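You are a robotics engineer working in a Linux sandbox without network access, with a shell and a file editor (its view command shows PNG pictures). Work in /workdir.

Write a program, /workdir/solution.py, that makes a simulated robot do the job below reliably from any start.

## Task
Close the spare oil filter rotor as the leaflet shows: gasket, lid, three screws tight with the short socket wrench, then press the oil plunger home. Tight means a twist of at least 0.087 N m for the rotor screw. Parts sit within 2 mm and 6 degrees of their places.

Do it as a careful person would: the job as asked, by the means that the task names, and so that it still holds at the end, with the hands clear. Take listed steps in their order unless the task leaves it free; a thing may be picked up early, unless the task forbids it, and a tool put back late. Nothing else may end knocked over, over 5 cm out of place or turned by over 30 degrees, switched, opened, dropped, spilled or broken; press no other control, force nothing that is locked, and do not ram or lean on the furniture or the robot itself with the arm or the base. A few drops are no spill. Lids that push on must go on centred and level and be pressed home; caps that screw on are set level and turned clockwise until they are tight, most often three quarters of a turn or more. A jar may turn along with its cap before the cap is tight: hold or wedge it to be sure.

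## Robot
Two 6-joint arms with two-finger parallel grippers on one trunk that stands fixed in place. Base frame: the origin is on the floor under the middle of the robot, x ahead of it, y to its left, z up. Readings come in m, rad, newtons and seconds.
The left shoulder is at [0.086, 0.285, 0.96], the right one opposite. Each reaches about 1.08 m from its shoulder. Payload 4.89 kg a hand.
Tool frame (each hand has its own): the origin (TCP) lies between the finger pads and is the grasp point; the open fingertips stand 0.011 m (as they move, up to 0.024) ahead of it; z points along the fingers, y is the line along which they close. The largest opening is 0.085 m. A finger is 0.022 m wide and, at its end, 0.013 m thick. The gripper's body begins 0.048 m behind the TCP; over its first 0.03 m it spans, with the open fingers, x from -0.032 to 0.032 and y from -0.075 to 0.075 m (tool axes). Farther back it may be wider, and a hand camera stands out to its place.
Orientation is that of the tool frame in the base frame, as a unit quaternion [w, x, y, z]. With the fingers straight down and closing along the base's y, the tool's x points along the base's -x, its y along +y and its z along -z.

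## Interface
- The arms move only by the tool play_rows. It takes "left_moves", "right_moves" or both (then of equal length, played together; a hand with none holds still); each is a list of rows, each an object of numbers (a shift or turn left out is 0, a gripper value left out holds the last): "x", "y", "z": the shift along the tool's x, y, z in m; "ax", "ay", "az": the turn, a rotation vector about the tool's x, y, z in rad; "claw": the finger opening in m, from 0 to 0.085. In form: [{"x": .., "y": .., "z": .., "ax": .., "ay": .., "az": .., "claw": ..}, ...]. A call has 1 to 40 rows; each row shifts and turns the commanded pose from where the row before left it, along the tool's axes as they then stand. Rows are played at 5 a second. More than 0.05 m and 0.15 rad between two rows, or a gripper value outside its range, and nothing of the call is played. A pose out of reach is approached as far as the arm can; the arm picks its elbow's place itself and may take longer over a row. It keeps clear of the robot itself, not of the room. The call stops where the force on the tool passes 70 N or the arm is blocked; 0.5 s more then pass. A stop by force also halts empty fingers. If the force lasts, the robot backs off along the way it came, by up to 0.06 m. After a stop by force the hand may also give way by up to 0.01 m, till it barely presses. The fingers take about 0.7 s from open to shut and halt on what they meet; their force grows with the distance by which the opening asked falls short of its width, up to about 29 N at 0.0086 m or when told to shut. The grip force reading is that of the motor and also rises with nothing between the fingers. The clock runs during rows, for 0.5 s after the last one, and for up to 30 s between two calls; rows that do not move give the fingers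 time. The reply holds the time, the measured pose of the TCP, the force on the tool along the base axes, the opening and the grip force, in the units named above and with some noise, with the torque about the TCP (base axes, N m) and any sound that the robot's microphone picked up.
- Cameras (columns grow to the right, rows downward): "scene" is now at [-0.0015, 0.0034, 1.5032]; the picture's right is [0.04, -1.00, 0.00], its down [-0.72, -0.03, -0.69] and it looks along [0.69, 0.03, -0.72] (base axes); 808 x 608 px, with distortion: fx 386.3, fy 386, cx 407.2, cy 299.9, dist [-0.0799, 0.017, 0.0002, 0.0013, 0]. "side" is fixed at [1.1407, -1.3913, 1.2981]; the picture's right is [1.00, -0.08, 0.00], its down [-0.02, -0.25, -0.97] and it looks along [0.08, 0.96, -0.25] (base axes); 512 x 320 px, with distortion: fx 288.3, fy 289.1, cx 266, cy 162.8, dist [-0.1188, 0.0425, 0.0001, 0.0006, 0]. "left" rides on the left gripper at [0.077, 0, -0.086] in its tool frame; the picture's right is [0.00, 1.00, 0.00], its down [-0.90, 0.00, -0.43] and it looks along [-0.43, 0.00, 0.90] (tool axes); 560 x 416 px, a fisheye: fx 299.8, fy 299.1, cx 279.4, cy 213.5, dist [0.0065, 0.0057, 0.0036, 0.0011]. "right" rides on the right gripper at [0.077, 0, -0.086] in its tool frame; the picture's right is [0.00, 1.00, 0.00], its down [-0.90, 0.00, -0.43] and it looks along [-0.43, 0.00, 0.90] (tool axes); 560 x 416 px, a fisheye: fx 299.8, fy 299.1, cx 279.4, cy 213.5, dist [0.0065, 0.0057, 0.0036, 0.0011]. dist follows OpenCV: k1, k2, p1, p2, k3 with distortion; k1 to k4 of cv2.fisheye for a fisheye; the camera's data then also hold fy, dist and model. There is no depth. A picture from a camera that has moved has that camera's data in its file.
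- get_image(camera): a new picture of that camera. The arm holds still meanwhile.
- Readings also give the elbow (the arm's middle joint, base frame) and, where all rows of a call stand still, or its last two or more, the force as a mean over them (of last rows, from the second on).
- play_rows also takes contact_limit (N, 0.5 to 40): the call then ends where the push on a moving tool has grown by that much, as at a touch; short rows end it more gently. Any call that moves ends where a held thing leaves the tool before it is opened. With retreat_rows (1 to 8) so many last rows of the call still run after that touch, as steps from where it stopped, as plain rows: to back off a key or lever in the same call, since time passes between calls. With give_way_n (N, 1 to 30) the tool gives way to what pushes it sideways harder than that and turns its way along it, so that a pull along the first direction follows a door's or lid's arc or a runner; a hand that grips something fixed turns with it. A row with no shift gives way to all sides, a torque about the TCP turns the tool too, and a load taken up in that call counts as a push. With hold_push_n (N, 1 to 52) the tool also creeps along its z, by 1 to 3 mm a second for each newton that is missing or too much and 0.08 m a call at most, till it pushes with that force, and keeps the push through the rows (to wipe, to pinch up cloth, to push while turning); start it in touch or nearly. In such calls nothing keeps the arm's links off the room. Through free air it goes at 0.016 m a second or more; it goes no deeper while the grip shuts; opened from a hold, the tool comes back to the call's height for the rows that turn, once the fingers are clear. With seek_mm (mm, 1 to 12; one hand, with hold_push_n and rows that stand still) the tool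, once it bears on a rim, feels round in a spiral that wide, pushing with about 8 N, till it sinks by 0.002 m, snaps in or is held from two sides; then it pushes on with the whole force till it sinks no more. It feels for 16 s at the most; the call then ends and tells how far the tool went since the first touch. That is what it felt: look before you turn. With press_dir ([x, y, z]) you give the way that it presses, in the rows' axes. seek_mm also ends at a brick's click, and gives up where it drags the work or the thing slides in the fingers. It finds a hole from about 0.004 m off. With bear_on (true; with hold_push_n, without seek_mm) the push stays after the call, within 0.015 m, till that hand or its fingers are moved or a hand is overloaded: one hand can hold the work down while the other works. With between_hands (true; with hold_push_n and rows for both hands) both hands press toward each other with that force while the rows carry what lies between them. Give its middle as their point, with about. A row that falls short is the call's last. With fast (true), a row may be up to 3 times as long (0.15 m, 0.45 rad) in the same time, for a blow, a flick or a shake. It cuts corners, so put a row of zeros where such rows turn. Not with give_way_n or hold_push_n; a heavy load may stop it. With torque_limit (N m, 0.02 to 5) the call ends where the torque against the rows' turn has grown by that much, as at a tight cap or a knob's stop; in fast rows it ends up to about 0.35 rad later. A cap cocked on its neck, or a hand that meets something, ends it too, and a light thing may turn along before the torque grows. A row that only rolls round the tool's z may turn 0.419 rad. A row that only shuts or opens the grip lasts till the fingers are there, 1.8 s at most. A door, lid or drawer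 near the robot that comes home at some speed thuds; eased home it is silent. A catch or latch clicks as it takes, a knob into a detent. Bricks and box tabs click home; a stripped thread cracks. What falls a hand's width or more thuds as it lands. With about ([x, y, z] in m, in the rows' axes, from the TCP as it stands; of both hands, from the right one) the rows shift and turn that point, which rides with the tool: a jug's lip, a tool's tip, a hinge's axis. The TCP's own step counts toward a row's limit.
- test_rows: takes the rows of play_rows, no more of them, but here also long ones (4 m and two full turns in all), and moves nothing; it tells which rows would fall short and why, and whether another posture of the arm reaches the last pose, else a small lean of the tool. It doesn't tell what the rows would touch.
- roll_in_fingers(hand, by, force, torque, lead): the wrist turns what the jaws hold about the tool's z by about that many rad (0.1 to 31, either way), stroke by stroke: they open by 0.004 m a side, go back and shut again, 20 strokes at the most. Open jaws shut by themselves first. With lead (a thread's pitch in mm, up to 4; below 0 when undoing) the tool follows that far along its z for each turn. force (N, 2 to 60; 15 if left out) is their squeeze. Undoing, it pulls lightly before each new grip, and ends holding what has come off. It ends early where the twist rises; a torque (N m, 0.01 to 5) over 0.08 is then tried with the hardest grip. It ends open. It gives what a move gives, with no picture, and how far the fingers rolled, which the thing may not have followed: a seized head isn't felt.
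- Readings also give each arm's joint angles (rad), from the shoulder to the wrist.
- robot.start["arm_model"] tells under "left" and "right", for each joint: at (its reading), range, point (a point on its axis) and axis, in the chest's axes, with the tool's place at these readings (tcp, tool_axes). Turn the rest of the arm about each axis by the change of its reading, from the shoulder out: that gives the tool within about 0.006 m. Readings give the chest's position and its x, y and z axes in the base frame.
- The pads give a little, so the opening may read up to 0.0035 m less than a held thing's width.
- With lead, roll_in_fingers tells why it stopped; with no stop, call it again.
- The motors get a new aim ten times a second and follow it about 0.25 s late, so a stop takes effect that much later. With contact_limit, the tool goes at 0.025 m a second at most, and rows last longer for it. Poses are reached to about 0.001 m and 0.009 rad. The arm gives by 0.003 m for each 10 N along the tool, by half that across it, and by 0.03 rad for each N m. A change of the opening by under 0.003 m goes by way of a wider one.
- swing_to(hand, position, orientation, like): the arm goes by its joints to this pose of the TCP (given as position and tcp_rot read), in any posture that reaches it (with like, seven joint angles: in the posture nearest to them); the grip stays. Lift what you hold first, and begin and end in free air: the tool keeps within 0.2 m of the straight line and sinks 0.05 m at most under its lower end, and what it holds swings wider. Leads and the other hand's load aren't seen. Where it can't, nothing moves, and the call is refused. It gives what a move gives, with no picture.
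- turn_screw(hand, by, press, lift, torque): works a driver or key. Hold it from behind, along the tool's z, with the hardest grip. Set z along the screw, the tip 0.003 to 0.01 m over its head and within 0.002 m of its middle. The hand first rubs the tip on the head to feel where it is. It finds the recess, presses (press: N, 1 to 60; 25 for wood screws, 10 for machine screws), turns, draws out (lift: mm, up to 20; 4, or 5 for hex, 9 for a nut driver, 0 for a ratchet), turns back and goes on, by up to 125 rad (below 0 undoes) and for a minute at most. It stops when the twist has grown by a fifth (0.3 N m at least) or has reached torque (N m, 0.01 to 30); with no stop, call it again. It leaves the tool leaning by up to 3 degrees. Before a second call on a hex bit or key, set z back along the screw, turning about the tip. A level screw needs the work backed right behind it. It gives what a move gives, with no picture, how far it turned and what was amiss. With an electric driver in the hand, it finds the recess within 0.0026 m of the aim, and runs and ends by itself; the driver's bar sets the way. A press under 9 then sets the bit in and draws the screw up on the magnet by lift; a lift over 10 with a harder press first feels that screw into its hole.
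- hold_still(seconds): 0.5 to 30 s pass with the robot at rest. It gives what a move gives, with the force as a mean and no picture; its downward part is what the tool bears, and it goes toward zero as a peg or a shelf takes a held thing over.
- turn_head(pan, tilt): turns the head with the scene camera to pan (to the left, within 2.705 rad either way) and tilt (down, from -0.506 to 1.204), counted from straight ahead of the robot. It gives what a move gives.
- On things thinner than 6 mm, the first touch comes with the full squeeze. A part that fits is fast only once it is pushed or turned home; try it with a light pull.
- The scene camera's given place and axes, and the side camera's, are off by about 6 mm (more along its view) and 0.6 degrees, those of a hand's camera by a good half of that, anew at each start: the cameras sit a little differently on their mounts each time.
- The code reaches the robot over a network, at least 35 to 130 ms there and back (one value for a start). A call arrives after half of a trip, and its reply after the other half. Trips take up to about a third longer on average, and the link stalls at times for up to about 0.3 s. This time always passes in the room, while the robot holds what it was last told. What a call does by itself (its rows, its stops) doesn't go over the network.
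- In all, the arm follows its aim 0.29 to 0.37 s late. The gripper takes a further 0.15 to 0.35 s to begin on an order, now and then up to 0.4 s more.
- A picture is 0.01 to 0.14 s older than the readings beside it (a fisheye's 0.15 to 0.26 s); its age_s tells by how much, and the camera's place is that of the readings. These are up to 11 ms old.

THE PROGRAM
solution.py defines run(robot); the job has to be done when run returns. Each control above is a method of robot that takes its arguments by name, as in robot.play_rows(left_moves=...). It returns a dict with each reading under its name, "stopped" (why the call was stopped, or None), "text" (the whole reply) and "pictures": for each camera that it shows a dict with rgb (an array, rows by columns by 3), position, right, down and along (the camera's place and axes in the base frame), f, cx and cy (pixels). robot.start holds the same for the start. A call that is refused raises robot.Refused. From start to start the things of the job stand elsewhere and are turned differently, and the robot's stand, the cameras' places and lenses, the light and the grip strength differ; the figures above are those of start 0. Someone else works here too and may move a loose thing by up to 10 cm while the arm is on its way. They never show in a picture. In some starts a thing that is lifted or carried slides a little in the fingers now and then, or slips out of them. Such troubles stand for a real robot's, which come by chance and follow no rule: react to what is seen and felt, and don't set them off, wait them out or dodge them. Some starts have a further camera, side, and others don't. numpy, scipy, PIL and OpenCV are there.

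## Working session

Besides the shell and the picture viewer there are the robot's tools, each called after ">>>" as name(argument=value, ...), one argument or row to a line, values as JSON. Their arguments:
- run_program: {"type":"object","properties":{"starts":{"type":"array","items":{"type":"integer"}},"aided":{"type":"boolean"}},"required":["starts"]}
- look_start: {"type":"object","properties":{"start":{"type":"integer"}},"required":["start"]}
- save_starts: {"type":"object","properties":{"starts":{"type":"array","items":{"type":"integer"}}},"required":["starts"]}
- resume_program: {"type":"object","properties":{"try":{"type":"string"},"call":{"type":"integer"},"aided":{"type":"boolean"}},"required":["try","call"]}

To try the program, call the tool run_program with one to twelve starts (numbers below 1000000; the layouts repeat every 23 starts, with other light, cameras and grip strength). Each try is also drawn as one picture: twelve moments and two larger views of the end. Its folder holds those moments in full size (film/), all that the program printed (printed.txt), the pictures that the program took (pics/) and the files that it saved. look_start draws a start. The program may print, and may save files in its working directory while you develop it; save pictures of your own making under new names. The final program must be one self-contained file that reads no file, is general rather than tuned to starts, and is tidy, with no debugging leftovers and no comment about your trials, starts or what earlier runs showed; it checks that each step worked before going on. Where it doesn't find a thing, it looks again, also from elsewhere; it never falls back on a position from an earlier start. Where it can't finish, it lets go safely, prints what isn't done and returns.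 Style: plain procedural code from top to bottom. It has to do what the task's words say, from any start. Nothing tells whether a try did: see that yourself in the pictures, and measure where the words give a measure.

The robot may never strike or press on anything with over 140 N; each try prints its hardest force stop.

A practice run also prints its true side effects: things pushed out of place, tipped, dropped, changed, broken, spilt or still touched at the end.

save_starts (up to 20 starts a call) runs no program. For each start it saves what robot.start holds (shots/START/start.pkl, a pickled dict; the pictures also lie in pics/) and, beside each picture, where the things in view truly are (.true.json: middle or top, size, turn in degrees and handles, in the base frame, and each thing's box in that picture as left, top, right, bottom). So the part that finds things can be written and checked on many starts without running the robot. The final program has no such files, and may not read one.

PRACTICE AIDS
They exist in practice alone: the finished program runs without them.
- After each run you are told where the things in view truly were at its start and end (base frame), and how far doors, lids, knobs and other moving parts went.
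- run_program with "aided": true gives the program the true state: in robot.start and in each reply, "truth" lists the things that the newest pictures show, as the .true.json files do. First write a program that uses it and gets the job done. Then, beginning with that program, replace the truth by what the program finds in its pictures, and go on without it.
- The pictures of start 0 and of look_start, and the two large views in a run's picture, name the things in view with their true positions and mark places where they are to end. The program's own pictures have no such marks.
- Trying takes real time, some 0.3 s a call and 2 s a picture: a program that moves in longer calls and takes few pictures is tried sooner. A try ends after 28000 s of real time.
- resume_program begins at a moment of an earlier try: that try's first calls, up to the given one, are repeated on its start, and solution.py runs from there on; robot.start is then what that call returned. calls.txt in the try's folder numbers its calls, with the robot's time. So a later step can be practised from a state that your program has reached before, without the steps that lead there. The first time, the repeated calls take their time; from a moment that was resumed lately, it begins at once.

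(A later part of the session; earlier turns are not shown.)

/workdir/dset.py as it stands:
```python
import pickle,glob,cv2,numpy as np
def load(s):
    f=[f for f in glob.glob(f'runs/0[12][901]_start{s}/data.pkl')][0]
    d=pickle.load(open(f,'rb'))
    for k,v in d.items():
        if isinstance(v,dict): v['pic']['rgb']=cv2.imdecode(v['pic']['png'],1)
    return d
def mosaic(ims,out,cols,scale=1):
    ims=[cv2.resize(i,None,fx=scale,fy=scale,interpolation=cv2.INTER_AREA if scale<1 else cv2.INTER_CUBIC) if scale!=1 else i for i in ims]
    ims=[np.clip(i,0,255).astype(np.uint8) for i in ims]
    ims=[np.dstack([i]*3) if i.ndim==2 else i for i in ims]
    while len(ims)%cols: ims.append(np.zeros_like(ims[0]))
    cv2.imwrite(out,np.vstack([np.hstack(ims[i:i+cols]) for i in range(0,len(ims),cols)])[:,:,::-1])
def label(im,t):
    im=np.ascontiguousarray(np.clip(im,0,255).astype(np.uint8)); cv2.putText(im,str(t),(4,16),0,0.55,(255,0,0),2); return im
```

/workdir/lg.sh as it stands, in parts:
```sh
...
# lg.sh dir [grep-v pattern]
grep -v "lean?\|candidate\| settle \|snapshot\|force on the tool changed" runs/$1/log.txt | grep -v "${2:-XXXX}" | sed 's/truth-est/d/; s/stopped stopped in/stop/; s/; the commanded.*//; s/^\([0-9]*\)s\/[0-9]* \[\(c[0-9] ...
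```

```bash
cd /workdir; cat src/b_cam.py src/c_match.py
```

```text
# ---------------------------------------------------------------- cameras

TABLE = 0.74


def fingertips(width):
    """How far the fingertips stand ahead of the TCP at this opening."""
    return np.interp(width, [0.019, 0.04, 0.06, 0.074, 0.085], [0.024, 0.0224, 0.0192, 0.0154, 0.011])


def hand_boxes(width):
    """One side of the hand as boxes (low corner, high corner) in tool axes, from the fingertip back."""
    tip, half = fingertips(width), width / 2
    return np.array([((-0.011, half, tip - 0.038), (0.011, half + 0.013, tip)),
                     ((-0.014, half, tip - 0.05), (0.014, half + 0.022, tip - 0.032)),
                     ((-0.014, half, tip - 0.065), (0.014, half + 0.036, tip - 0.043)),
                     ((-0.02, 0.0, -0.09), (0.02, 0.072, tip - 0.068)),
                     ((-0.038, 0.0, -0.16), (0.038, 0.038, -0.048)),
                     ((0.0, 0.0, -0.13), (0.105, 0.03, -0.07)),
                     ((-0.068, 0.0, -0.13), (0.0, 0.025, -0.082))])


def lattice(*ranges):
    return np.stack(np.meshgrid(*ranges, indexing="ij"), -1)


def camera(view):
    """Place and axes of a view's camera, with the measured error of its mount taken out."""
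    mount = state["mount"][view["hand"]]
    return view["position"] + view["frame"] @ mount[:3], view["frame"] @ turn(mount[3:])


def project(view, points):
    eye, frame = camera(view)
    ray = (points - eye) @ frame
    off_axis = np.maximum(np.hypot(ray[..., 0], ray[..., 1]), 1e-9)
    angle = np.arctan2(off_axis, ray[..., 2])
    bent = angle * np.polyval(np.r_[view["dist"][::-1], 1.0], angle ** 2)
    return ray[..., :2] * (bent / off_axis)[..., None] * [view["f"], view["fy"]] + [view["cx"], view["cy"]]


def pixels(view, places):
    """Colours at these pixel places; NaN where the picture shows nothing of use."""
    table = places.reshape(-1, places.shape[-2], 2).astype(np.float32)
    colours = cv2.remap(view["colour"], table, None, cv2.INTER_LINEAR, borderValue=(np.nan,) * 3)
    return colours.reshape(*places.shape[:-1], 3)


def colours(view, points):
    return pixels(view, project(view, points))


def blank_out(view, hand):
    """Hides the part of a view that this hand's fingers cover."""
    position, axes = pose(hand)
    margin = 0.001 if state["mount"][hand].any() else 0.004
    for box in hand_boxes(opening(hand))[:4]:
        corners = lattice(*(box + [[-margin], [margin]]).T).reshape(-1, 3)
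        for side in (1, -1):
            outline = np.clip(project(view, position + (corners * [1, side, 1]) @ axes.T), -999, 999)
            cv2.fillConvexPoly(view["colour"], cv2.convexHull(outline.astype(np.int32)), (np.nan,) * 3)


def look(hand):
    """A picture from this hand: its own fingers are blanked and the bench's colour is 1, 1, 1."""
    view = dict(order("get_image", camera=hand)["pictures"][hand], hand=hand)
    left, _, right = np.linalg.svd(np.stack([view["right"], view["down"], view["along"]], 1))
    view.update(frame=left @ right, colour=view["rgb"].astype(np.float32) + 4.0)
    blank_out(view, hand)
    bench = lattice(np.arange(0.63, 0.86, 0.005), np.arange(-0.45, 0.42, 0.005), [TABLE])[:, :, 0]
    view["colour"] /= np.nanmedian(colours(view, bench), (0, 1))
    return view


def silhouette(view, backdrop):
    """A view in which all that differs from an earlier one from the same place is bright."""
    change = np.log(view["colour"] / backdrop["colour"])
    change = np.linalg.norm(change - np.nanmedian(change, (0, 1)), axis=-1, keepdims=True)
    return dict(view, colour=np.exp(np.tanh((change / 0.3) ** 2)).repeat(3, -1))


def tints(colour):
    """Lightness, redness and blueness as logarithms; all three are 0 for the bench."""
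    red, green, blue = np.moveaxis(np.log(colour), -1, 0)
    return green, red - green, blue - green


def without_wood(view):
    """A view with the wooden and brass things blanked, whose shaded sides look like dark parts."""
    _, red, blue = tints(cv2.blur(view["colour"], (3, 3)))
    return dict(view, colour=np.where((red - blue > 0.35)[..., None], np.float32(np.nan), view["colour"]))


# ---------------------------------------------------------------- finding a part's pose

FACE = 0.792  # height of the rotor's sealing face
LID_TOP = FACE + 0.0045  # height of the fitted lid's flange
BLOCK_FLOOR, BLOCK_TOP = 0.744, 0.78  # heights of the hole in the wrench's block
BOLT_CIRCLE = 0.028
THIRDS = np.arange(3) * 2 * np.pi / 3
DISCS, SMALL = ("gasket", "lid"), ("screw", "plunger")
LIGHT, RED, BLUE = np.eye(3)
LUMA = LIGHT + 0.3 * RED + 0.1 * BLUE


def rod(radius, low, high=None, middle=(0.0, 0.0), ink=255):
    """Rim points of a cylinder along a part's z; with no ink it is a hole."""
    rim = radius * heading(np.linspace(0, 2 * np.pi, 48, endpoint=False)) + [*middle[:2], 0.0]
    return np.r_[rim + UP * low, rim + UP * (low if high is None else high)], ink


def bolt_holes(radius, z, ink=255):
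    return [rod(radius, z, middle=BOLT_CIRCLE * heading(angle), ink=ink) for angle in THIRDS]


def bar(radius, length, z):
    """Rim points of a cylinder along a part's x."""
    return rod(radius, -length / 2, length / 2)[0][:, ::-1] + UP * z, 255


SCREW_HEAD = [rod(0.005, 0.0087, 0.0102), rod(0.0042, 0.0102, 0.0155)]
SCREW_SHANK = [rod(0.0024, 0.0002, 0.0087)]
SCREW_TOP = [rod(0.004, 0.0157, ink=0)]
GASKET = [rod(0.037, 0.0, 0.0015), rod(0.0207, 0.0008, ink=0)]
PLUNGER = [rod(0.0045, 0.0, 0.01), rod(0.0073, 0.01, 0.022)]
WRENCH = [rod(0.0068, 0.0, 0.02), rod(0.004, 0.02, 0.116), bar(0.004, 0.1, 0.121), rod(0.0055, 0.115, 0.126)]

# A look is a list of layers: the tint in which a shape stands out (None: either way) and the shape.
LOOKS = {
    "hole": [(-LUMA, [rod(0.0024, 0.0)])],
    "rotor": [(-LUMA, bolt_holes(0.0024, 0.0)), (None, [rod(0.0204, 0.0)])],
    "gasket": [(None, GASKET), (None, bolt_holes(0.0035, 0.001)),
               (-RED, GASKET), (RED, bolt_holes(0.0035, 0.001))],
    "lid": [(-LUMA, bolt_holes(0.00275, 0.0082)), (None, [rod(0.0367, 0.006, 0.008)]),
            (-BLUE, [rod(0.0367, 0.005, 0.008)])],
    "lid outline": [(None, bolt_holes(0.00275, 0.005)), (None, [rod(0.0367, 0.005, 0.007)]),
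                    (-BLUE, [rod(0.0367, 0.005, 0.008)])],
    "screw": [(2 * RED - LIGHT, SCREW_HEAD), (-LUMA, SCREW_HEAD + SCREW_TOP),
              (None, SCREW_HEAD + SCREW_SHANK + SCREW_TOP)],
    "screw outline": [(2 * RED - LIGHT, SCREW_HEAD + SCREW_SHANK), (None, SCREW_HEAD + SCREW_SHANK)],
    "stray screw": [(BLUE - LIGHT, SCREW_HEAD)],
    "plunger": [(LUMA, [rod(0.0072, 0.0215)]), (-LUMA, [rod(0.0025, 0.022)]), (None, PLUNGER)],
    "plunger outline": [(None, PLUNGER), (LUMA, PLUNGER)],
    "wrench": [(None, WRENCH[2:]), (LUMA, WRENCH[2:]), (None, [rod(0.004, 0.05, 0.116)]),
               (None, [rod(0.0051, 0.1253)])],
    "wrench outline": [(None, WRENCH), (LUMA, WRENCH)],
    "block": [(-LUMA, [rod(0.0075, 0.0)])],
    "wrench hub": [(None, [rod(0.0051, 0.1253)])],
}


def slopes(image, blur):
    """The gradient of a picture as complex numbers."""
    smooth = cv2.GaussianBlur(image, (0, 0), blur)
    gradient = np.dstack([cv2.Sobel(smooth, -1, 0, 1), cv2.Sobel(smooth, -1, 1, 0)]) / 8
    gradient[np.isnan(gradient)] = 0.0
    return gradient.view(np.complex64)[..., 0]


def either_way(edge):
    """Doubles the angles of a gradient, so that light on dark equals dark on light."""
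    return edge ** 2 / (np.abs(edge) + 1e-12)


def match(views, layers, poses, span, grain, plane=np.eye(3)):
    """Fits a part's outlines to the edges in these views.

    Each pose (origin, axes) is tried at all shifts in the plane up to span, in steps of grain.
    Returns the best origin and axes and how well they fit, from 0 to about 1.
    """
    centre = np.mean([origin + axes @ layers[0][1][0][0].mean(0) for origin, axes in poses], 0)
    scores, slack = 0.0, int(span / grain) + 1
    for view in views:
        eye = (camera(view)[0] - centre) @ plane

        def shadow(points):
            rays = (points - centre) @ plane - eye
            return (eye - rays * eye[2] / rays[:, 2:])[:, :2] / grain

        drawings = [[[(shadow(origin + points @ axes.T), ink) for points, ink in shape]
                     for _, shape in layers] for origin, axes in poses]
        corners = np.vstack([rim for drawing in drawings for shape in drawing for rim, _ in shape])
        low, high = np.floor(corners.min(0)) - 5, np.ceil(corners.max(0)) + 5
        patch = lattice(*(np.arange(a - slack, b + slack) * grain for a, b in zip(low, high)), [0.0])
        tint = np.dstack(tints(colours(view, centre + patch[:, :, 0] @ plane.T))).astype(np.float32)
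        pixel = np.linalg.norm(eye) / view["f"] / grain
        size, fields = [fft.next_fast_len(count) for count in tint.shape[:2]], []
        for weights, _ in layers:
            edge = float(pixel) * slopes(tint @ np.float32(LUMA if weights is None else weights), 0.5 * pixel)
            edge /= np.abs(edge) ** 0.7 * 0.3 ** 0.3 + 0.015
            fields.append(fft.fft2(either_way(edge) if weights is None else edge, size))
        tried = []
        for drawing in drawings:
            total = 0.0
            for (weights, _), shape, field in zip(layers, drawing, fields):
                canvas = np.zeros((high - low).astype(int), np.uint8)
                for rim, ink in shape:
                    outline = cv2.convexHull(np.rint(16 * (rim - low)[:, ::-1]).astype(np.int32))
                    cv2.fillConvexPoly(canvas, outline, ink, cv2.LINE_AA, 4)
                edge = slopes(canvas.astype(np.float32), 1.0)
                edge *= 1 / (np.abs(edge).sum() + 1e-6)
                total += field * fft.fft2(either_way(edge) if weights is None else edge, size).conj()
            tried.append(fft.ifft2(total).real[:2 * slack + 1, :2 * slack + 1])
        scores += np.array(tried) / (len(views) * len(layers))
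    best, *peak = np.unravel_index(scores.argmax(), scores.shape)
    crest = np.maximum(scores[best] - 0.97 * scores.max(), 0.0) + 1e-12
    crest *= gap(lattice(*map(np.arange, crest.shape)), peak) < 4
    shift = (np.array(ndimage.center_of_mass(crest)) - slack) * grain
    return poses[best][0] + plane @ [*shift, 0.0], poses[best][1], float(scores.max())


def spun(origin, axes, half_range, step):
    """The same pose turned about the upright by several angles."""
    return [(origin, turn(UP * angle) @ axes) for angle in np.arange(-half_range, half_range + 1e-9, step)]


def polish(views, layers, origin, axes, steps, grain):
    """Improves a pose by trying these steps, each a lift and a turn, either way."""
    pivot = layers[0][1][0][0].mean(0)
    for _ in range(12):
        tried = [(sign * lift * UP, turn(sign * twist) @ axes) for lift, twist in steps for sign in (1, -1)]
        poses = [(origin, axes)] + [(origin + lift + (axes - turned) @ pivot, turned) for lift, turned in tried]
        origin, axes, score = match(views, layers, poses, 8 * grain, grain)
        if axes is poses[0][1]:
            break
    return origin, axes, score


def fit_disc(views, kind, place, span, axes=np.eye(3), half_range=np.pi / 3):
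    """Pose of a level part with three bolt holes."""
    origin, axes, _ = match(views, LOOKS[kind], spun(place, axes, half_range, 0.07), span, 0.0006)
    origin, axes, _ = match(views, LOOKS[kind], spun(origin, axes, 0.06, 0.015), 0.0015, 0.0003)
    return match(views, LOOKS[kind], spun(origin, axes, 0.012, 0.004), 0.001, 0.0002)


def holes_of(origin, axes):
    return origin + BOLT_CIRCLE * heading(THIRDS) @ axes.T


def calibrate(close_views, far_views, place):
    """Finds the rotor's pose and the errors of both cameras' mounts from the bolt holes."""
    def adopt(values):
        state["mount"] = dict(zip(HANDS, values[:12].reshape(2, 6)))
        return at_height(values[12:14], FACE), turn(UP * values[14])

    def misses(values):
        holes = holes_of(*adopt(values))
        errors = [project(view, holes[index]) - seen for view, index, seen in sightings]
        return np.concatenate(errors + [values[:12] * 20])

    rough = [match([view], LOOKS["rotor"], spun(place, np.eye(3), np.pi / 3, 0.07), 0.014, 0.0006)
             for view in close_views]
    angle = np.angle(sum(score * np.exp(3j * bearing(axes[:, 0])) for _, axes, score in rough)) / 3
    values = np.r_[np.zeros(12), place[:2], angle]
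    expected = [holes_of(origin, turn(UP * angle)) for origin, _, _ in rough]
    for span in (0.002, 0.003, 0.0012):
        sightings = []
        for view, holes in zip(close_views + far_views, expected):
            for index, hole in enumerate(holes):
                found, _, score = match([view], LOOKS["hole"], [(hole, np.eye(3))], span, 0.0001)
                if score > 0.45:
                    sightings.append((view, index, project(view, found)))
        fit = least_squares(misses, values, x_scale=0.001, loss="cauchy", f_scale=0.4)
        values = fit.x
        expected = [holes_of(*adopt(values))] * len(close_views + far_views)
    note("calibrate", len(sightings), np.sqrt(np.mean(fit.fun[:-12] ** 2)), quiet=True)  #D
    if len(sightings) < 15 or np.median(np.abs(fit.fun)) > 0.5:
        raise Snag("the rotor's holes were not seen clearly")
    return adopt(values)
```

```bash
cd /workdir; ls runs | tail -14; for d in runs/036*94* ; do grep -n -E "gasket|shut|SNAG|INJECT|plan" $d/log.txt | grep -v candidate | cut -c1-190 | head -40; done
```

```text
035_start88
035_start89
036_start41
036_start42
036_start90
036_start91
036_start92
036_start93
036_start94
036_start95
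036_start96
036_start97
036_start98
036_start99
59:75s/158 [c49 p21] plan gasket left fit room 11.7 tool [0.08,1.0,0.0] [0.0,0.0,-1.0]
60:87s/170 [c52 p22] still_there gasket [-0.52,0.18] 0.56
61:87s/170 [c52 p22] check gasket before truth-est [-0.83,0.19,0.25] tilt 0 yaw -65.0 25.0 [0.675,0.23,0.753]
63:96s/176 [c57 p22] shut gasket 74.2 [0.07,-0.23,0.5]
64:96s/177 [c57 p22] carry gasket 0.84
65:103s/184 [c61 p22] INJECT gasket at [0.7004,0.1617,0.8401] row 2 of 12 opening 0.0002
66:103s/184 [c61 p22] SNAG fit_gasket injected slip
79:125s/220 [c76 p25] search gasket [0.6957,0.1883,0.7469] [-0.04,-0.2,0.98] 0.535 False
80:125s/220 [c76 p25] check gasket found truth-est [-1.67,-0.1,0.35] tilt 12 yaw -40.0 48.8 [0.694,0.188,0.748]
81:125s/220 [c76 p25] plan gasket left fit room 3.3 tool [-0.57,0.81,0.15] [0.04,0.2,-0.98]
82:134s/230 [c79 p26] still_there gasket [-0.11,-0.43] 0.56
83:134s/231 [c79 p26] check gasket before truth-est [-1.54,0.2,0.35] tilt 12 yaw -40.0 48.8 [0.694,0.188,0.748]
85:141s/236 [c83 p26] shut gasket 69.3 [-0.88,-0.18,-1.25]
93:159s/264 [c94 p29] search gasket [0.6958,0.1886,0.7472] [-0.02,-0.21,0.98] 0.5248 False
94:159s/264 [c94 p29] check gasket found truth-est [-1.82,0.54,0.05] tilt 12 yaw -40.0 48.2 [0.694,0.189,0.748]
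95:159s/264 [c94 p29] plan gasket left fit room -1.0 tool [-0.66,-0.73,-0.17] [0.02,0.21,-0.98]
96:169s/274 [c97 p30] still_there gasket [0.27,0.41] 0.54
97:169s/274 [c97 p30] check gasket before truth-est [-1.94,0.25,0.05] tilt 12 yaw -40.0 49.0 [0.694,0.189,0.748]
99:178s/282 [c103 p30] shut gasket 69.6 [-0.51,0.12,-1.95]
107:194s/305 [c114 p33] search gasket [0.6967,0.1884,0.7469] [0.0,-0.21,0.98] 0.5387 False
108:194s/305 [c114 p33] check gasket found truth-est [-1.74,0.77,0.35] tilt 12 yaw -40.0 48.7 [0.695,0.189,0.748]
109:194s/305 [c114 p33] plan gasket left fit room 2.7 tool [-0.56,0.81,0.17] [-0.0,0.21,-0.98]
110:201s/312 [c117 p34] still_there gasket [-0.02,-0.57] 0.56
111:201s/313 [c117 p34] check gasket before truth-est [-1.78,1.11,0.35] tilt 12 yaw -40.0 48.1 [0.695,0.189,0.748]
113:208s/318 [c121 p34] shut gasket 70.2 [0.39,0.71,-0.98]
159:317s/485 [c182 p57] search gasket [0.6961,0.1883,0.7469] [-0.02,-0.21,0.98] 0.5368 False
160:317s/485 [c182 p57] check gasket found truth-est [-1.12,-0.13,0.35] tilt 12 yaw -40.0 48.9 [0.695,0.188,0.748]
161:317s/485 [c182 p57] plan gasket left fit room -0.7 tool [-1.0,-0.07,-0.03] [0.02,0.21,-0.98]
162:324s/492 [c185 p58] still_there gasket [0.55,-0.04] 0.57
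163:324s/493 [c185 p58] check gasket before truth-est [-1.58,-0.14,0.35] tilt 12 yaw -40.0 48.6 [0.695,0.188,0.748]
165:331s/499 [c190 p58] shut gasket 69.0 [0.14,-0.11,0.47]
211:440s/677 [c251 p81] search gasket [0.6962,0.1882,0.7469] [-0.02,-0.21,0.98] 0.5347 False
212:440s/677 [c251 p81] check gasket found truth-est [-1.16,-0.09,0.35] tilt 12 yaw -40.0 48.9 [0.695,0.188,0.748]
213:440s/678 [c251 p81] plan gasket left fit room -1.0 tool [-0.65,-0.74,-0.17] [0.02,0.21,-0.98]
214:446s/685 [c254 p82] still_there gasket [0.23,0.77] 0.53
215:446s/685 [c254 p82] check gasket before truth-est [-1.26,-0.55,0.35] tilt 12 yaw -40.0 49.1 [0.695,0.188,0.748]
217:454s/689 [c258 p82] shut gasket 69.7 [-0.64,0.12,-1.19]
262:560s/828 [c319 p105] search gasket [0.6955,0.1892,0.7481] [-0.02,-0.23,0.97] 0.5331 False
263:560s/828 [c319 p105] check gasket found truth-est [-1.52,-0.06,-0.85] tilt 12 yaw -39.0 49.7 [0.694,0.189,0.748]
264:560s/828 [c319 p105] plan gasket left fit room 3.3 tool [-0.58,0.79,0.18] [0.02,0.23,-0.97]
```

```bash
cd /workdir; for d in runs/036*95* runs/035*84*; do echo $d; grep -n -E "gasket" $d/log.txt | grep -v candidate | cut -c1-190 | head -24; done; cat t23.py off.py
```

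```text
runs/036_start95
55:76s/140 [c49 p21] plan gasket left fit room 10.6 tool [0.08,1.0,0.0] [0.0,0.0,-1.0]
56:87s/151 [c52 p22] still_there gasket [0.17,-0.14] 0.57
57:87s/152 [c52 p22] check gasket before truth-est [-0.44,-0.05,0.25] tilt 0 yaw -65.0 25.0 [0.675,0.13,0.753]
59:95s/158 [c56 p22] shut gasket 73.8 [0.16,0.15,0.1]
60:95s/158 [c56 p22] carry gasket 0.84
61:102s/166 [c60 p22] INJECT gasket at [0.7112,0.0354,0.8407] row 4 of 12 opening 0.0
62:102s/166 [c60 p22] SNAG fit_gasket injected slip
76:125s/200 [c75 p25] search gasket [0.6894,0.0553,0.752] [-0.3,0.0,0.96] 0.5248 False
77:125s/200 [c75 p25] check gasket found truth-est [-1.19,0.67,-0.75] tilt 15 yaw -22.0 69.1 [0.688,0.056,0.752]
78:125s/200 [c75 p25] plan gasket left fit room 12.3 tool [-0.59,0.79,-0.18] [0.3,0.0,-0.96]
79:135s/210 [c78 p26] still_there gasket [-1.1,0.53] 0.43
80:135s/210 [c78 p26] check gasket before truth-est [-1.07,0.6,-0.75] tilt 15 yaw -22.0 69.1 [0.688,0.056,0.752]
82:144s/217 [c84 p26] shut gasket 69.1 [0.32,0.08,-0.51]
95:162s/251 [c95 p29] search gasket [0.6896,0.0563,0.752] [0.0,0.0,1.0] 0.5592 False
96:162s/251 [c95 p29] check gasket found truth-est [-0.63,-0.27,-1.75] tilt 4 yaw -20.0 69.9 [0.689,0.056,0.751]
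97:162s/251 [c95 p29] plan gasket left fit room 19.3 tool [-0.17,0.99,0.0] [0.0,0.0,-1.0]
98:171s/260 [c98 p30] still_there gasket [-0.21,0.43] 0.46
99:171s/260 [c98 p30] check gasket before truth-est [-0.62,-0.4,-1.75] tilt 4 yaw -20.0 69.6 [0.689,0.056,0.751]
101:181s/266 [c103 p30] shut gasket 72.8 [0.13,-0.81,0.2]
102:181s/266 [c103 p30] carry gasket 0.84
103:188s/273 [c107 p30] INJECT gasket at [0.7399,-0.0281,0.8406] row 5 of 7 opening 0.0001
104:188s/273 [c107 p30] SNAG fit_gasket injected slip
130:258s/379 [c154 p47] QUIT lost gasket
runs/035_start84
53:74s/136 [c49 p21] plan gasket left fit room 11.1 tool [0.09,1.0,0.0] [0.0,0.0,-1.0]
54:86s/157 [c52 p22] still_there gasket [-0.71,-0.83] 0.58
55:86s/157 [c52 p22] check gasket before truth-est [0.54,-0.94,0.25] tilt 0 yaw -65.0 25.0 [0.675,0.08,0.753]
57:95s/166 [c57 p22] shut gasket 74.2 [0.64,-0.32,-0.7]
58:95s/167 [c57 p22] carry gasket 0.84
60:99s/173 [c59 p22] SNAG fit_gasket stopped in row 11 (left hand): the held thing left the tool; the commanded pose is now the
72:120s/225 [c74 p25] search gasket [0.7063,0.0081,0.752] [0.0,0.0,1.0] 0.529 False
73:120s/225 [c74 p25] check gasket found truth-est [0.75,-1.15,-1.75] tilt 4 yaw -40.0 49.8 [0.707,0.007,0.751]
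74:120s/225 [c74 p25] plan gasket left fit room 16.0 tool [-0.08,1.0,0.0] [0.0,0.0,-1.0]
75:131s/240 [c77 p26] still_there gasket [-0.74,0.14] 0.43
76:131s/240 [c77 p26] check gasket before truth-est [1.19,-1.2,-1.75] tilt 4 yaw -40.0 49.8 [0.707,0.007,0.751]
78:140s/248 [c82 p26] shut gasket 68.7 [0.31,-0.08,-0.1]
91:158s/286 [c93 p29] search gasket [0.7084,0.0096,0.752] [0.0,0.0,1.0] 0.5609 False
92:158s/286 [c93 p29] check gasket found truth-est [0.6,-1.56,-1.75] tilt 4 yaw -40.0 49.8 [0.709,0.008,0.751]
93:158s/287 [c93 p29] plan gasket left fit room 14.6 tool [-0.08,1.0,0.0] [0.0,0.0,-1.0]
94:168s/296 [c96 p30] still_there gasket [-0.25,-0.4] 0.45
95:168s/296 [c96 p30] check gasket before truth-est [0.68,-1.33,-1.75] tilt 4 yaw -40.0 49.8 [0.709,0.008,0.751]
97:177s/303 [c102 p30] shut gasket 72.6 [0.18,-0.2,-1.0]
98:177s/303 [c102 p30] carry gasket 0.84
99:183s/312 [c106 p31] in hand gasket [-0.06,1.56,0.01] 0.3438 0.303
100:183s/312 [c106 p31] check gasket in hand truth-est [1.17,-1.1,-2.05] tilt 5 yaw 30.0 120.1 [0.736,-0.078,0.815]
103:191s/321 [c112 p32] laid gasket [0.15,-0.56] -0.37 0.67
104:191s/321 [c112 p32] check gasket laid truth-est [0.5,-0.35,0.25] tilt 0 yaw 30.0 -0.5 [0.735,-0.08,0.793]
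105:191s/321 [c112 p32] check gasket set truth-est [0.5,-0.35,0.25] tilt 0 yaw 30.0 -0.5 [0.735,-0.08,0.793]
import sys; from off import *
# t23.py out run:idx[:x0,y0,x1,y1[:scale]] ...   (idx = p-1)
ims=[]; C={}
for a in sys.argv[2:]:
    f=a.split(':'); E=C.setdefault(f[0],None) or entries(f[0]); C[f[0]]=E
    im=cv2.imdecode(E[int(f[1])]['pic']['png'],1)
    if len(f)>2: x0,y0,x1,y1=map(int,f[2].split(',')); im=im[y0:y1,x0:x1]
    k=float(f[3]) if len(f)>3 else 1; im=cv2.resize(im,None,fx=k,fy=k,interpolation=cv2.INTER_CUBIC)
    ims.append(im)
rows=[[]]
for im in ims:
    if sum(i.shape[1] for i in rows[-1])+im.shape[1]>1700: rows.append([])
    rows[-1].append(im)
R=[]
for r in rows:
    h=max(i.shape[0] for i in r); R.append(np.hstack([np.pad(i,((0,h-i.shape[0]),(0,0),(0,0))) for i in r]))
w=max(r.shape[1] for r in R)
cv2.imwrite(f'v/{sys.argv[1]}.png',np.vstack([np.pad(r,((0,0),(0,w-r.shape[1]),(0,0))) for r in R])[...,::-1])
import sys,pickle,time,warnings,numpy as np,cv2,glob
import dset
from dset import mosaic,label
from scipy.spatial.transform import Rotation
def build(*parts):
    g={}
    src=''.join(open(f'src/{p}.py').read() for p in parts)
    open('v/_off.py','w').write(src)
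    exec(compile(src,'v/_off.py','exec'),g); return g
class Fake:
    def get_image(self,camera):
        v=self.v; p,R=v['pose']; q=Rotation.from_matrix(R).as_quat(); h=v['hand']
        return {'pictures':{h:v['pic']},h+'_position':p,h+'_tcp_rot':[q[3],*q[:3]],h+'_gripper_width':v['opening']}
def setup(g,s):
    st=pickle.load(open(f'shots/{s%40}/start.pkl','rb'))
    g['state'].clear(); g['state'].update(robot=Fake(),now=st,arms=st['arm_model'],mount={h:np.zeros(6) for h in('left','right')})
def view(g,v):
    if 'rgb' not in v['pic']: v['pic']['rgb']=cv2.imdecode(v['pic']['png'],1)
    g['state']['robot'].v=v; return g['look'](v['hand'])
def truth(d,name,keys=None):
    out=[]
    for k,v in d.items():
        if isinstance(v,dict) and (keys is None or k.startswith(keys)):
            for t in v['truth']:
                if t['name']==name and not any(np.linalg.norm(np.array(t['centre'])-u['centre'])<0.003 for u in out): out.append(t)
    return out
def crop(g,v,c,half=20,k=7,outl=(),gain=110):
    uv=g['project'](v,np.array(c)); M=np.array([[-k,0,k*(half+uv[0])],[0,-k,k*(half+uv[1])]])
    im=cv2.warpAffine(np.nan_to_num(v['colour']),M,(2*half*k,2*half*k),flags=cv2.INTER_CUBIC)
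    im=np.clip(np.clip(im,0,9)**0.8*gain*1.3,0,255).astype(np.uint8)
    for layers,o,A,col in outl:
        for _,shape in layers:
            for pts,ink in shape:
                q=g['project'](v,o+pts@A.T)@M[:,:2].T+M[:,2]
                cv2.polylines(im,[cv2.convexHull(np.rint(q*16).astype(np.int32))],True,col,1,cv2.LINE_AA,4)
    return im
def entries(run):
    out=[]
    with open(f'runs/{run}/pics.pkl','rb') as f:
        while True:
            try: out.append(pickle.load(f))
            except EOFError: return out
def load_state(g,run,name='state_study_bench.pkl'):
    setup(g,int(run.split('start')[1])); g['state'].update(pickle.load(open(f'runs/{run}/{name}','rb'))); g['note']=lambda *a,**k:None
ALL=('a_core','b_cam','c_match','d_find','e_plan','f_steps','g_wrench')
```

```bash
cd /workdir; for f in $(grep -l "search gasket" runs/0[2-3]*/log.txt); do echo $f; grep -E "search gasket|shut gasket|blocked gasket|check gasket found|lost gasket|laid gasket" $f | cut -c1-150 | head -9; done 2>/dev/null | head -120
```

```text
runs/026_start11/log.txt
94s/187 [c57 p22] shut gasket 73.7 [-0.31,0.06,-0.3]
118s/220 [c74 p25] search gasket [0.7152,0.1402,0.74] [0.0,0.0,1.0] 0.4568
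118s/220 [c74 p25] check gasket found truth-est [-0.16,-1.19,7.25] tilt 11 yaw -45.0 43.9 [0.715,0.139,0.748]
130s/231 [c82 p26] shut gasket 73.6 [-0.62,-0.38,-0.2]
155s/263 [c98 p29] search gasket [0.7233,0.1483,0.74] [0.0,0.0,1.0] 0.5288
155s/263 [c98 p29] check gasket found truth-est [-0.29,-0.26,5.25] tilt 8 yaw -56.0 33.7 [0.723,0.148,0.746]
167s/277 [c105 p30] shut gasket 74.0 [-0.33,0.14,-0.2]
186s/300 [c120 p32] laid gasket [0.53,0.47] 0.16 0.54
runs/028_start56/log.txt
93s/217 [c56 p22] shut gasket 74.3 [0.53,0.43,-0.5]
118s/256 [c73 p25] search gasket [0.7093,0.2013,0.752] [0.0,0.0,1.0] 0.6086
118s/256 [c73 p25] check gasket found truth-est [-0.29,0.66,-1.75] tilt 3 yaw -109.0 -19.4 [0.709,0.202,0.751]
130s/269 [c80 p26] shut gasket 73.7 [-0.15,-0.31,0.9]
149s/299 [c94 p28] laid gasket [-0.25,-0.17] 0.56 0.66
runs/029_start26/log.txt
98s/178 [c57 p22] shut gasket 73.8 [-0.24,0.49,0.1]
142s/270 [c82 p29] search gasket [0.7758,0.0237,0.74] [0.0,0.0,1.0] 0.4333
142s/270 [c82 p29] check gasket found truth-est [0.18,-0.67,6.25] tilt 10 yaw 122.0 -27.7 [0.776,0.023,0.747]
165s/303 [c95 p33] search gasket [0.7758,0.0237,0.74] [0.0,0.0,1.0] 0.4448
165s/303 [c95 p33] check gasket found truth-est [0.24,-0.72,6.25] tilt 10 yaw 122.0 -27.5 [0.776,0.023,0.747]
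190s/336 [c108 p37] search gasket [0.7757,0.0238,0.74] [0.0,0.0,1.0] 0.4454
190s/336 [c108 p37] check gasket found truth-est [0.31,-0.83,6.25] tilt 10 yaw 122.0 -28.4 [0.776,0.023,0.747]
213s/371 [c121 p41] search gasket [0.7758,0.0238,0.74] [0.0,0.0,1.0] 0.4481
213s/371 [c121 p41] check gasket found truth-est [0.18,-0.79,6.25] tilt 10 yaw 122.0 -27.9 [0.776,0.023,0.747]
runs/029_start28/log.txt
93s/213 [c58 p22] shut gasket 74.0 [0.02,0.15,0.4]
134s/304 [c83 p29] search gasket [0.7178,0.1423,0.74] [0.0,0.0,1.0] 0.5105
134s/304 [c83 p29] check gasket found truth-est [-0.78,-0.26,6.25] tilt 10 yaw -65.0 24.6 [0.717,0.142,0.747]
146s/318 [c90 p30] shut gasket 74.0 [-0.55,0.29,-0.2]
runs/029_start29/log.txt
96s/192 [c58 p22] shut gasket 74.0 [-0.29,-0.13,-0.3]
139s/276 [c83 p29] search gasket [0.7316,0.1384,0.74] [0.0,0.0,1.0] 0.5221
139s/276 [c83 p29] check gasket found truth-est [0.4,0.6,6.25] tilt 10 yaw -39.0 51.4 [0.732,0.139,0.747]
160s/305 [c96 p33] search gasket [0.7318,0.1384,0.74] [0.0,0.0,1.0] 0.5018
160s/305 [c96 p33] check gasket found truth-est [0.17,0.63,6.25] tilt 10 yaw -39.0 51.7 [0.732,0.139,0.747]
182s/336 [c109 p37] search gasket [0.7317,0.1385,0.74] [0.0,0.0,1.0] 0.5051
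182s/336 [c109 p37] check gasket found truth-est [0.34,0.54,6.25] tilt 10 yaw -39.0 51.7 [0.732,0.139,0.747]
203s/370 [c122 p41] search gasket [0.7316,0.1385,0.74] [0.0,0.0,1.0] 0.5084
203s/370 [c122 p41] check gasket found truth-est [0.39,0.54,6.25] tilt 10 yaw -39.0 51.2 [0.732,0.139,0.747]
runs/029_start31/log.txt
97s/215 [c59 p22] shut gasket 74.3 [-0.4,0.69,-0.7]
135s/284 [c81 p26] shut gasket 69.6 [-0.03,0.95,-1.0]
151s/315 [c92 p29] search gasket [0.6452,0.0748,0.752] [0.0,0.0,1.0] 0.5202
151s/315 [c92 p29] check gasket found truth-est [0.84,0.2,-4.75] tilt 12 yaw -54.0 34.5 [0.646,0.075,0.748]
167s/332 [c100 p30] shut gasket 69.2 [-0.32,-0.13,0.2]
182s/356 [c111 p33] search gasket [0.6459,0.073,0.752] [0.0,0.0,1.0] 0.5362
182s/356 [c111 p33] check gasket found truth-est [1.06,-0.03,-4.75] tilt 12 yaw -54.0 34.9 [0.647,0.073,0.748]
198s/373 [c120 p34] shut gasket 71.7 [-0.45,-0.14,-0.1]
runs/029_start34/log.txt
94s/187 [c56 p22] shut gasket 73.9 [0.1,0.26,-0.6]
127s/254 [c75 p26] shut gasket 68.9 [-0.11,-0.08,-0.1]
144s/285 [c86 p29] search gasket [0.7152,0.1625,0.752] [0.0,0.0,1.0] 0.5043
144s/285 [c86 p29] check gasket found truth-est [0.76,0.48,-4.75] tilt 12 yaw -55.0 35.4 [0.716,0.163,0.748]
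159s/298 [c96 p30] shut gasket 69.0 [0.54,1.23,0.1]
176s/324 [c107 p33] search gasket [0.7176,0.1636,0.752] [0.0,0.0,1.0] 0.5055
176s/324 [c107 p33] check gasket found truth-est [1.37,0.38,-4.75] tilt 11 yaw -54.0 36.3 [0.719,0.164,0.748]
189s/337 [c114 p34] shut gasket 70.4 [-0.16,-0.29,-1.3]
205s/366 [c125 p37] search gasket [0.7171,0.1616,0.752] [0.0,0.0,1.0] 0.5027
runs/030_start68/log.txt
102s/149 [c58 p22] shut gasket 74.0 [-0.48,-0.92,0.3]
122s/172 [c73 p24] laid gasket [-0.36,0.1] -0.09 0.65
247s/313 [c149 p43] search gasket [0.7359,-0.0801,0.792] [0.0,0.0,1.0] 0.6399 False
247s/313 [c149 p43] check gasket found truth-est [-0.88,0.05,0.25] tilt 0 yaw 30.0 0.0 [0.735,-0.08,0.793]
254s/319 [c152 p44] laid gasket [0.04,0.38] -0.09 0.66
328s/421 [c198 p60] laid gasket [0.19,0.21] -0.09 0.68
runs/035_start79/log.txt
95s/186 [c56 p22] shut gasket 73.7 [0.54,0.56,0.0]
114s/215 [c69 p24] laid gasket [-0.8,0.33] 1.71 0.6
125s/235 [c74 p25] laid gasket [0.34,0.05] 0.68 0.56
202s/368 [c125 p33] search gasket [0.7343,0.1201,0.792] [0.0,0.0,1.0] 0.6568 False
202s/368 [c125 p33] check gasket found truth-est [0.68,-0.12,0.25] tilt 0 yaw 150.0 0.0 [0.735,0.12,0.793]
211s/375 [c128 p34] laid gasket [0.58,0.07] 0.22 0.61
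250s/419 [c149 p39] laid gasket [0.22,0.12] -0.01 0.61
runs/035_start84/log.txt
95s/166 [c57 p22] shut gasket 74.2 [0.64,-0.32,-0.7]
120s/225 [c74 p25] search gasket [0.7063,0.0081,0.752] [0.0,0.0,1.0] 0.529 False
120s/225 [c74 p25] check gasket found truth-est [0.75,-1.15,-1.75] tilt 4 yaw -40.0 49.8 [0.707,0.007,0.751]
140s/248 [c82 p26] shut gasket 68.7 [0.31,-0.08,-0.1]
158s/286 [c93 p29] search gasket [0.7084,0.0096,0.752] [0.0,0.0,1.0] 0.5609 False
158s/286 [c93 p29] check gasket found truth-est [0.6,-1.56,-1.75] tilt 4 yaw -40.0 49.8 [0.709,0.008,0.751]
177s/303 [c102 p30] shut gasket 72.6 [0.18,-0.2,-1.0]
191s/321 [c112 p32] laid gasket [0.15,-0.56] -0.37 0.67
247s/399 [c149 p37] laid gasket [0.3,-0.34] 4.5 0.66
runs/036_start90/log.txt
93s/143 [c59 p22] shut gasket 74.1 [0.41,-0.18,-0.6]
120s/182 [c78 p25] search gasket [0.7102,0.144,0.746] [0.23,-0.04,0.97] 0.551 False
120s/182 [c78 p25] check gasket found truth-est [1.59,-0.93,2.25] tilt 14 yaw -49.0 43.4 [0.712,0.143,0.749]
138s/200 [c86 p26] shut gasket 74.1 [0.09,0.26,0.05]
165s/233 [c105 p29] search gasket [0.7294,0.1077,0.74] [0.0,0.0,1.0] 0.5254 False
165s/233 [c105 p29] check gasket found truth-est [1.55,-0.72,4.25] tilt 7 yaw -58.0 32.1 [0.731,0.107,0.745]
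179s/245 [c114 p30] shut gasket 74.2 [0.0,0.46,-0.0]
198s/267 [c130 p32] laid gasket [0.45,-0.14] -0.7 0.69
284s/370 [c182 p41] laid gasket [0.1,-0.02] -0.7 0.65
runs/036_start91/log.txt
94s/165 [c56 p22] shut gasket 74.0 [-0.17,-0.16,-0.1]
123s/208 [c75 p25] search gasket [0.6806,0.0526,0.752] [0.0,0.0,1.0] 0.5728 False
123s/208 [c75 p25] check gasket found truth-est [-0.55,-0.61,0.25] tilt 0 yaw -47.0 42.9 [0.68,0.052,0.753]
140s/225 [c83 p26] shut gasket 73.4 [0.44,0.59,-0.4]
170s/265 [c102 p29] search gasket [0.6871,0.0387,0.752] [0.17,-0.25,0.95] 0.5211 False
170s/265 [c102 p29] check gasket found truth-est [-0.26,-0.54,-1.75] tilt 16 yaw -42.0 46.6 [0.687,0.038,0.751]
188s/278 [c109 p30] shut gasket 72.6 [-0.08,-0.53,0.11]
202s/301 [c119 p32] laid gasket [-0.34,0.32] 0.47 0.64
286s/388 [c173 p40] search gasket [0.7352,-0.0793,0.792] [0.0,0.0,1.0] 0.6576 False
runs/036_start92/log.txt
107s/175 [c66 p25] shut gasket 74.3 [0.29,0.56,-0.2]
120s/198 [c76 p27] laid gasket [-2.46,-3.45] 3.37 0.57
131s/212 [c81 p28] laid gasket [-0.16,0.03] -0.01 0.49
237s/339 [c146 p39] search gasket [0.7348,0.0693,0.792] [0.0,0.0,1.0] 0.6339 False
237s/339 [c146 p39] check gasket found truth-est [0.24,0.66,0.25] tilt 0 yaw 30.0 0.5 [0.735,0.07,0.793]
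246s/348 [c149 p40] laid gasket [-0.0,-0.05] 0.22 0.62
runs/036_start93/log.txt
97s/177 [c56 p22] shut gasket 74.0 [-0.13,0.2,-0.1]
126s/217 [c74 p25] search gasket [0.7218,0.2315,0.752] [0.0,0.0,1.0] 0.5812 False
126s/217 [c74 p25] check gasket found truth-est [0.22,0.5,0.25] tilt 0 yaw -62.0 28.1 [0.722,0.232,0.753]
140s/231 [c82 p26] shut gasket 74.2 [0.27,-0.44,-0.5]
158s/260 [c96 p28] laid gasket [-0.63,0.45] -0.48 0.65
244s/361 [c148 p36] search gasket [0.785,0.0701,0.792] [0.0,0.0,1.0] 0.6378 False
244s/361 [c148 p36] check gasket found truth-est [-0.96,-0.1,0.25] tilt 0 yaw 30.0 -0.0 [0.784,0.07,0.793]
252s/369 [c151 p37] laid gasket [-0.42,0.17] -0.26 0.66
```

```bash
cd /workdir; for f in $(grep -l -E "search lid|lost lid" runs/02[6-9]*/log.txt runs/03*/log.txt); do echo $f; grep -E "INJECT lid|SNAG fit_lid|blocked lid|check lid found|lost lid|done fit_lid" $f | sed -E 's/^[0-9]+s\/[0-9]+ //; s/stopped in row//; s/the commanded.*//; s/truth-est//' | cut -c1-110 | head -8; done 2>/dev/null | head -150
```

```text
runs/026_start11/log.txt
[c131 p33] SNAG fit_lid  8 (left hand): the held thing left the tool; 
[c146 p36] check lid found  [-0.07,0.35,1.25] tilt 3 yaw -77.0 13.3 [0.756,0.159,0.753]
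[c154 p37] SNAG fit_lid  5 (left hand): the held thing left the tool; 
[c169 p40] check lid found  [0.25,0.45,1.25] tilt 4 yaw -62.0 28.0 [0.751,0.146,0.753]
[c191 p44] done fit_lid
runs/026_start9/log.txt
[c111 p32] SNAG fit_lid the lid does not lie in its place
[c153 p51] QUIT lost lid
runs/028_start47/log.txt
[c83 p28] check lid found  [0.57,-0.5,0.25] tilt 0 yaw 105.0 -44.8 [0.859,0.279,0.752]
[c107 p31] done fit_lid
runs/028_start49/log.txt
[c78 p25] SNAG fit_lid  5 (left hand): the held thing left the tool; 
[c93 p28] check lid found  [-0.18,-1.65,0.25] tilt 0 yaw -86.0 4.6 [0.803,0.103,0.752]
[c102 p29] SNAG fit_lid  5 (left hand): the held thing left the tool; 
[c117 p32] check lid found  [-1.0,-1.48,0.25] tilt 0 yaw -86.0 4.2 [0.804,0.103,0.752]
[c136 p35] done fit_lid
runs/028_start55/log.txt
[c90 p29] check lid found  [-0.4,0.55,0.25] tilt 0 yaw -149.0 -59.4 [0.812,0.196,0.752]
[c110 p32] done fit_lid
runs/028_start64/log.txt
[c83 p28] check lid found  [0.66,0.09,0.25] tilt 0 yaw -91.0 -0.7 [0.835,0.242,0.752]
[c101 p31] done fit_lid
runs/028_start68/log.txt
[c82 p25] SNAG fit_lid  7 (left hand): the held thing left the tool; 
[c97 p28] check lid found  [-0.42,0.87,0.25] tilt 0 yaw 155.0 5.3 [0.78,0.012,0.752]
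[c113 p31] done fit_lid
runs/029_start28/log.txt
[c142 p41] check lid found  [114.15,20.55,0.25] tilt 0 yaw 81.0 -53.1 [0.784,0.181,0.752]
[c162 p45] check lid found  [114.04,20.56,0.25] tilt 0 yaw 81.0 -53.2 [0.784,0.181,0.752]
[c183 p49] check lid found  [114.06,20.57,0.25] tilt 0 yaw 81.0 -53.1 [0.784,0.181,0.752]
[c201 p53] check lid found  [117.15,25.28,0.25] tilt 0 yaw 81.0 -55.1 [0.784,0.181,0.752]
[c223 p57] check lid found  [117.18,25.2,0.25] tilt 0 yaw 81.0 -54.9 [0.784,0.181,0.752]
[c241 p61] check lid found  [116.85,24.99,0.25] tilt 0 yaw 81.0 -54.9 [0.784,0.181,0.752]
[c259 p65] check lid found  [117.02,25.02,0.25] tilt 0 yaw 81.0 -54.9 [0.784,0.181,0.752]
[c280 p69] check lid found  [116.93,25.02,0.25] tilt 0 yaw 81.0 -54.9 [0.784,0.181,0.752]
runs/029_start29/log.txt
[c192 p61] check lid found  [0.28,0.87,0.25] tilt 0 yaw -140.0 -49.9 [0.811,0.243,0.752]
runs/029_start33/log.txt
[c107 p33] check lid found  [41.22,-23.94,2.25] tilt 6 yaw -29.0 3.9 [0.758,0.204,0.754]
[c120 p37] check lid found  [41.18,-23.99,2.25] tilt 6 yaw -29.0 4.2 [0.758,0.204,0.754]
[c133 p41] check lid found  [41.0,-24.01,2.25] tilt 6 yaw -29.0 4.2 [0.758,0.204,0.754]
[c152 p45] check lid found  [41.27,-24.26,2.25] tilt 6 yaw -29.0 3.9 [0.758,0.204,0.754]
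[c165 p49] check lid found  [41.33,-24.33,2.25] tilt 6 yaw -29.0 3.8 [0.758,0.204,0.754]
[c178 p53] check lid found  [41.15,-24.4,2.25] tilt 6 yaw -29.0 3.9 [0.758,0.204,0.754]
[c191 p57] check lid found  [41.41,-24.36,2.25] tilt 6 yaw -29.0 3.9 [0.758,0.204,0.754]
[c204 p61] check lid found  [41.29,-24.41,2.25] tilt 6 yaw -29.0 3.9 [0.758,0.204,0.754]
runs/030_start68/log.txt
[c83 p25] SNAG fit_lid  7 (left hand): the held thing left the tool; 
[c121 p39] check lid found  [-0.87,0.36,0.25] tilt 0 yaw 165.0 14.3 [0.773,0.07,0.752]
[c134 p40] SNAG fit_lid  8 (left hand): the held thing left the tool; 
[c185 p58] check lid found  [-0.54,0.29,0.25] tilt 0 yaw 149.0 -1.7 [0.743,0.131,0.752]
[c210 p62] done fit_lid
runs/035_start79/log.txt
[c85 p26] SNAG fit_lid  1 (left hand): the held thing left the tool; 
[c100 p29] check lid found  [1.33,-0.42,0.25] tilt 0 yaw -35.0 54.4 [0.718,0.401,0.752]
[c110 p30] SNAG fit_lid  1 (left hand): the held thing left the tool; 
[c138 p37] check lid found  [0.95,0.62,0.25] tilt 0 yaw -37.0 53.9 [0.701,0.41,0.752]
[c159 p41] done fit_lid
runs/035_start85/log.txt
[c93 p31] check lid found  [0.07,-0.72,0.25] tilt 0 yaw -178.0 32.1 [0.877,0.294,0.752]
[c111 p34] done fit_lid
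runs/036_start90/log.txt
[c143 p33] INJECT lid at [0.7635,0.1027,0.8546] row 0 of 6 opening 0.0001
[c143 p33] SNAG fit_lid injected slip
[c167 p39] check lid found  [2.04,-0.56,0.25] tilt 0 yaw -2.0 88.2 [0.779,0.162,0.752]
[c186 p41] INJECT lid at [0.7085,0.1176,0.8887] row 8 of 10 opening 0.02
[c198 p43] done fit_lid
runs/036_start91/log.txt
[c133 p33] INJECT lid at [0.7945,0.1567,0.8524] row 1 of 2 opening 0.0
[c133 p33] SNAG fit_lid injected slip
[c148 p36] check lid found  [0.08,-0.6,0.25] tilt 0 yaw -177.0 32.6 [0.797,0.151,0.752]
[c158 p37] INJECT lid at [0.7966,0.1524,0.8952] row 0 of 4 opening 0.0
[c158 p37] SNAG fit_lid injected slip
[c186 p44] check lid found  [-0.05,-0.36,0.25] tilt 0 yaw 178.0 28.1 [0.797,0.152,0.752]
[c208 p51] check lid found  [-0.65,-0.05,0.25] tilt 0 yaw 178.0 28.1 [0.817,0.059,0.752]
[c229 p55] done fit_lid
runs/036_start92/log.txt
[c96 p29] INJECT lid at [0.7349,0.0687,0.8517] row 2 of 5 opening 0.0
[c96 p29] SNAG fit_lid injected slip
[c120 p35] check lid found  [-0.11,0.84,2.82] tilt 15 yaw -76.0 13.4 [0.776,0.141,0.756]
[c131 p36] INJECT lid at [0.6521,0.3725,0.9873] row 9 of 15 opening 0.0
[c131 p36] SNAG fit_lid injected slip
[c200 p60] QUIT lost lid
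runs/036_start93/log.txt
[c108 p29] INJECT lid at [0.8379,0.1992,0.8517] row 0 of 2 opening 0.0
[c108 p29] SNAG fit_lid injected slip
[c123 p32] check lid found  [0.14,0.18,0.25] tilt 0 yaw 104.0 73.9 [0.836,0.198,0.752]
[c133 p33] INJECT lid at [0.8364,0.1975,0.8973] row 0 of 4 opening 0.0
[c133 p33] SNAG fit_lid injected slip
[c161 p40] check lid found  [-0.62,0.06,0.25] tilt 0 yaw 95.0 65.9 [0.839,0.204,0.752]
[c185 p44] done fit_lid
runs/036_start97/log.txt
[c83 p25] INJECT lid at [0.7359,0.0688,0.8507] row 4 of 6 opening 0.0001
[c83 p25] SNAG fit_lid injected slip
[c98 p28] check lid found  [2.03,1.34,11.21] tilt 3 yaw 51.0 13.7 [0.751,0.098,0.805]
[c111 p32] check lid found  [1.16,0.49,-0.17] tilt 3 yaw 51.0 21.2 [0.751,0.098,0.805]
[c121 p33] INJECT lid at [0.7493,0.1023,0.9358] row 2 of 3 opening 0.0001
[c121 p33] SNAG fit_lid injected slip
[c168 p45] check lid found  [0.04,0.24,0.25] tilt 180 yaw -111.0 38.4 [0.737,0.238,0.752]
[c185 p47] SNAG fit_lid  4 (left hand): the held thing left the tool; 
runs/036_start98/log.txt
[c86 p25] INJECT lid at [0.7372,0.0189,0.8523] row 7 of 8 opening 0.0001
[c86 p25] SNAG fit_lid injected slip
[c101 p28] check lid found  [-0.6,-0.42,-1.75] tilt 0 yaw -88.0 1.7 [0.735,0.02,0.8]
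[c114 p29] INJECT lid at [0.6766,0.22,0.9648] row 2 of 10 opening 0.0
[c114 p29] SNAG fit_lid injected slip
runs/036_start99/log.txt
[c136 p39] check lid found  [0.34,0.81,0.25] tilt 0 yaw -154.0 56.1 [0.808,0.094,0.752]
[c148 p40] INJECT lid at [0.8085,0.092,0.8531] row 1 of 2 opening 0.0
[c148 p40] SNAG fit_lid injected slip
[c163 p43] check lid found  [0.45,0.95,0.25] tilt 0 yaw -154.0 56.1 [0.809,0.087,0.752]
[c172 p44] SNAG fit_lid  5 (left hand): the held thing left the tool; 
[c200 p51] check lid found  [-0.03,0.38,0.25] tilt 0 yaw -154.0 56.1 [0.837,0.102,0.752]
[c210 p52] INJECT lid at [0.8351,0.1039,0.9354] row 1 of 4 opening 0.0002
[c210 p52] SNAG fit_lid injected slip
```

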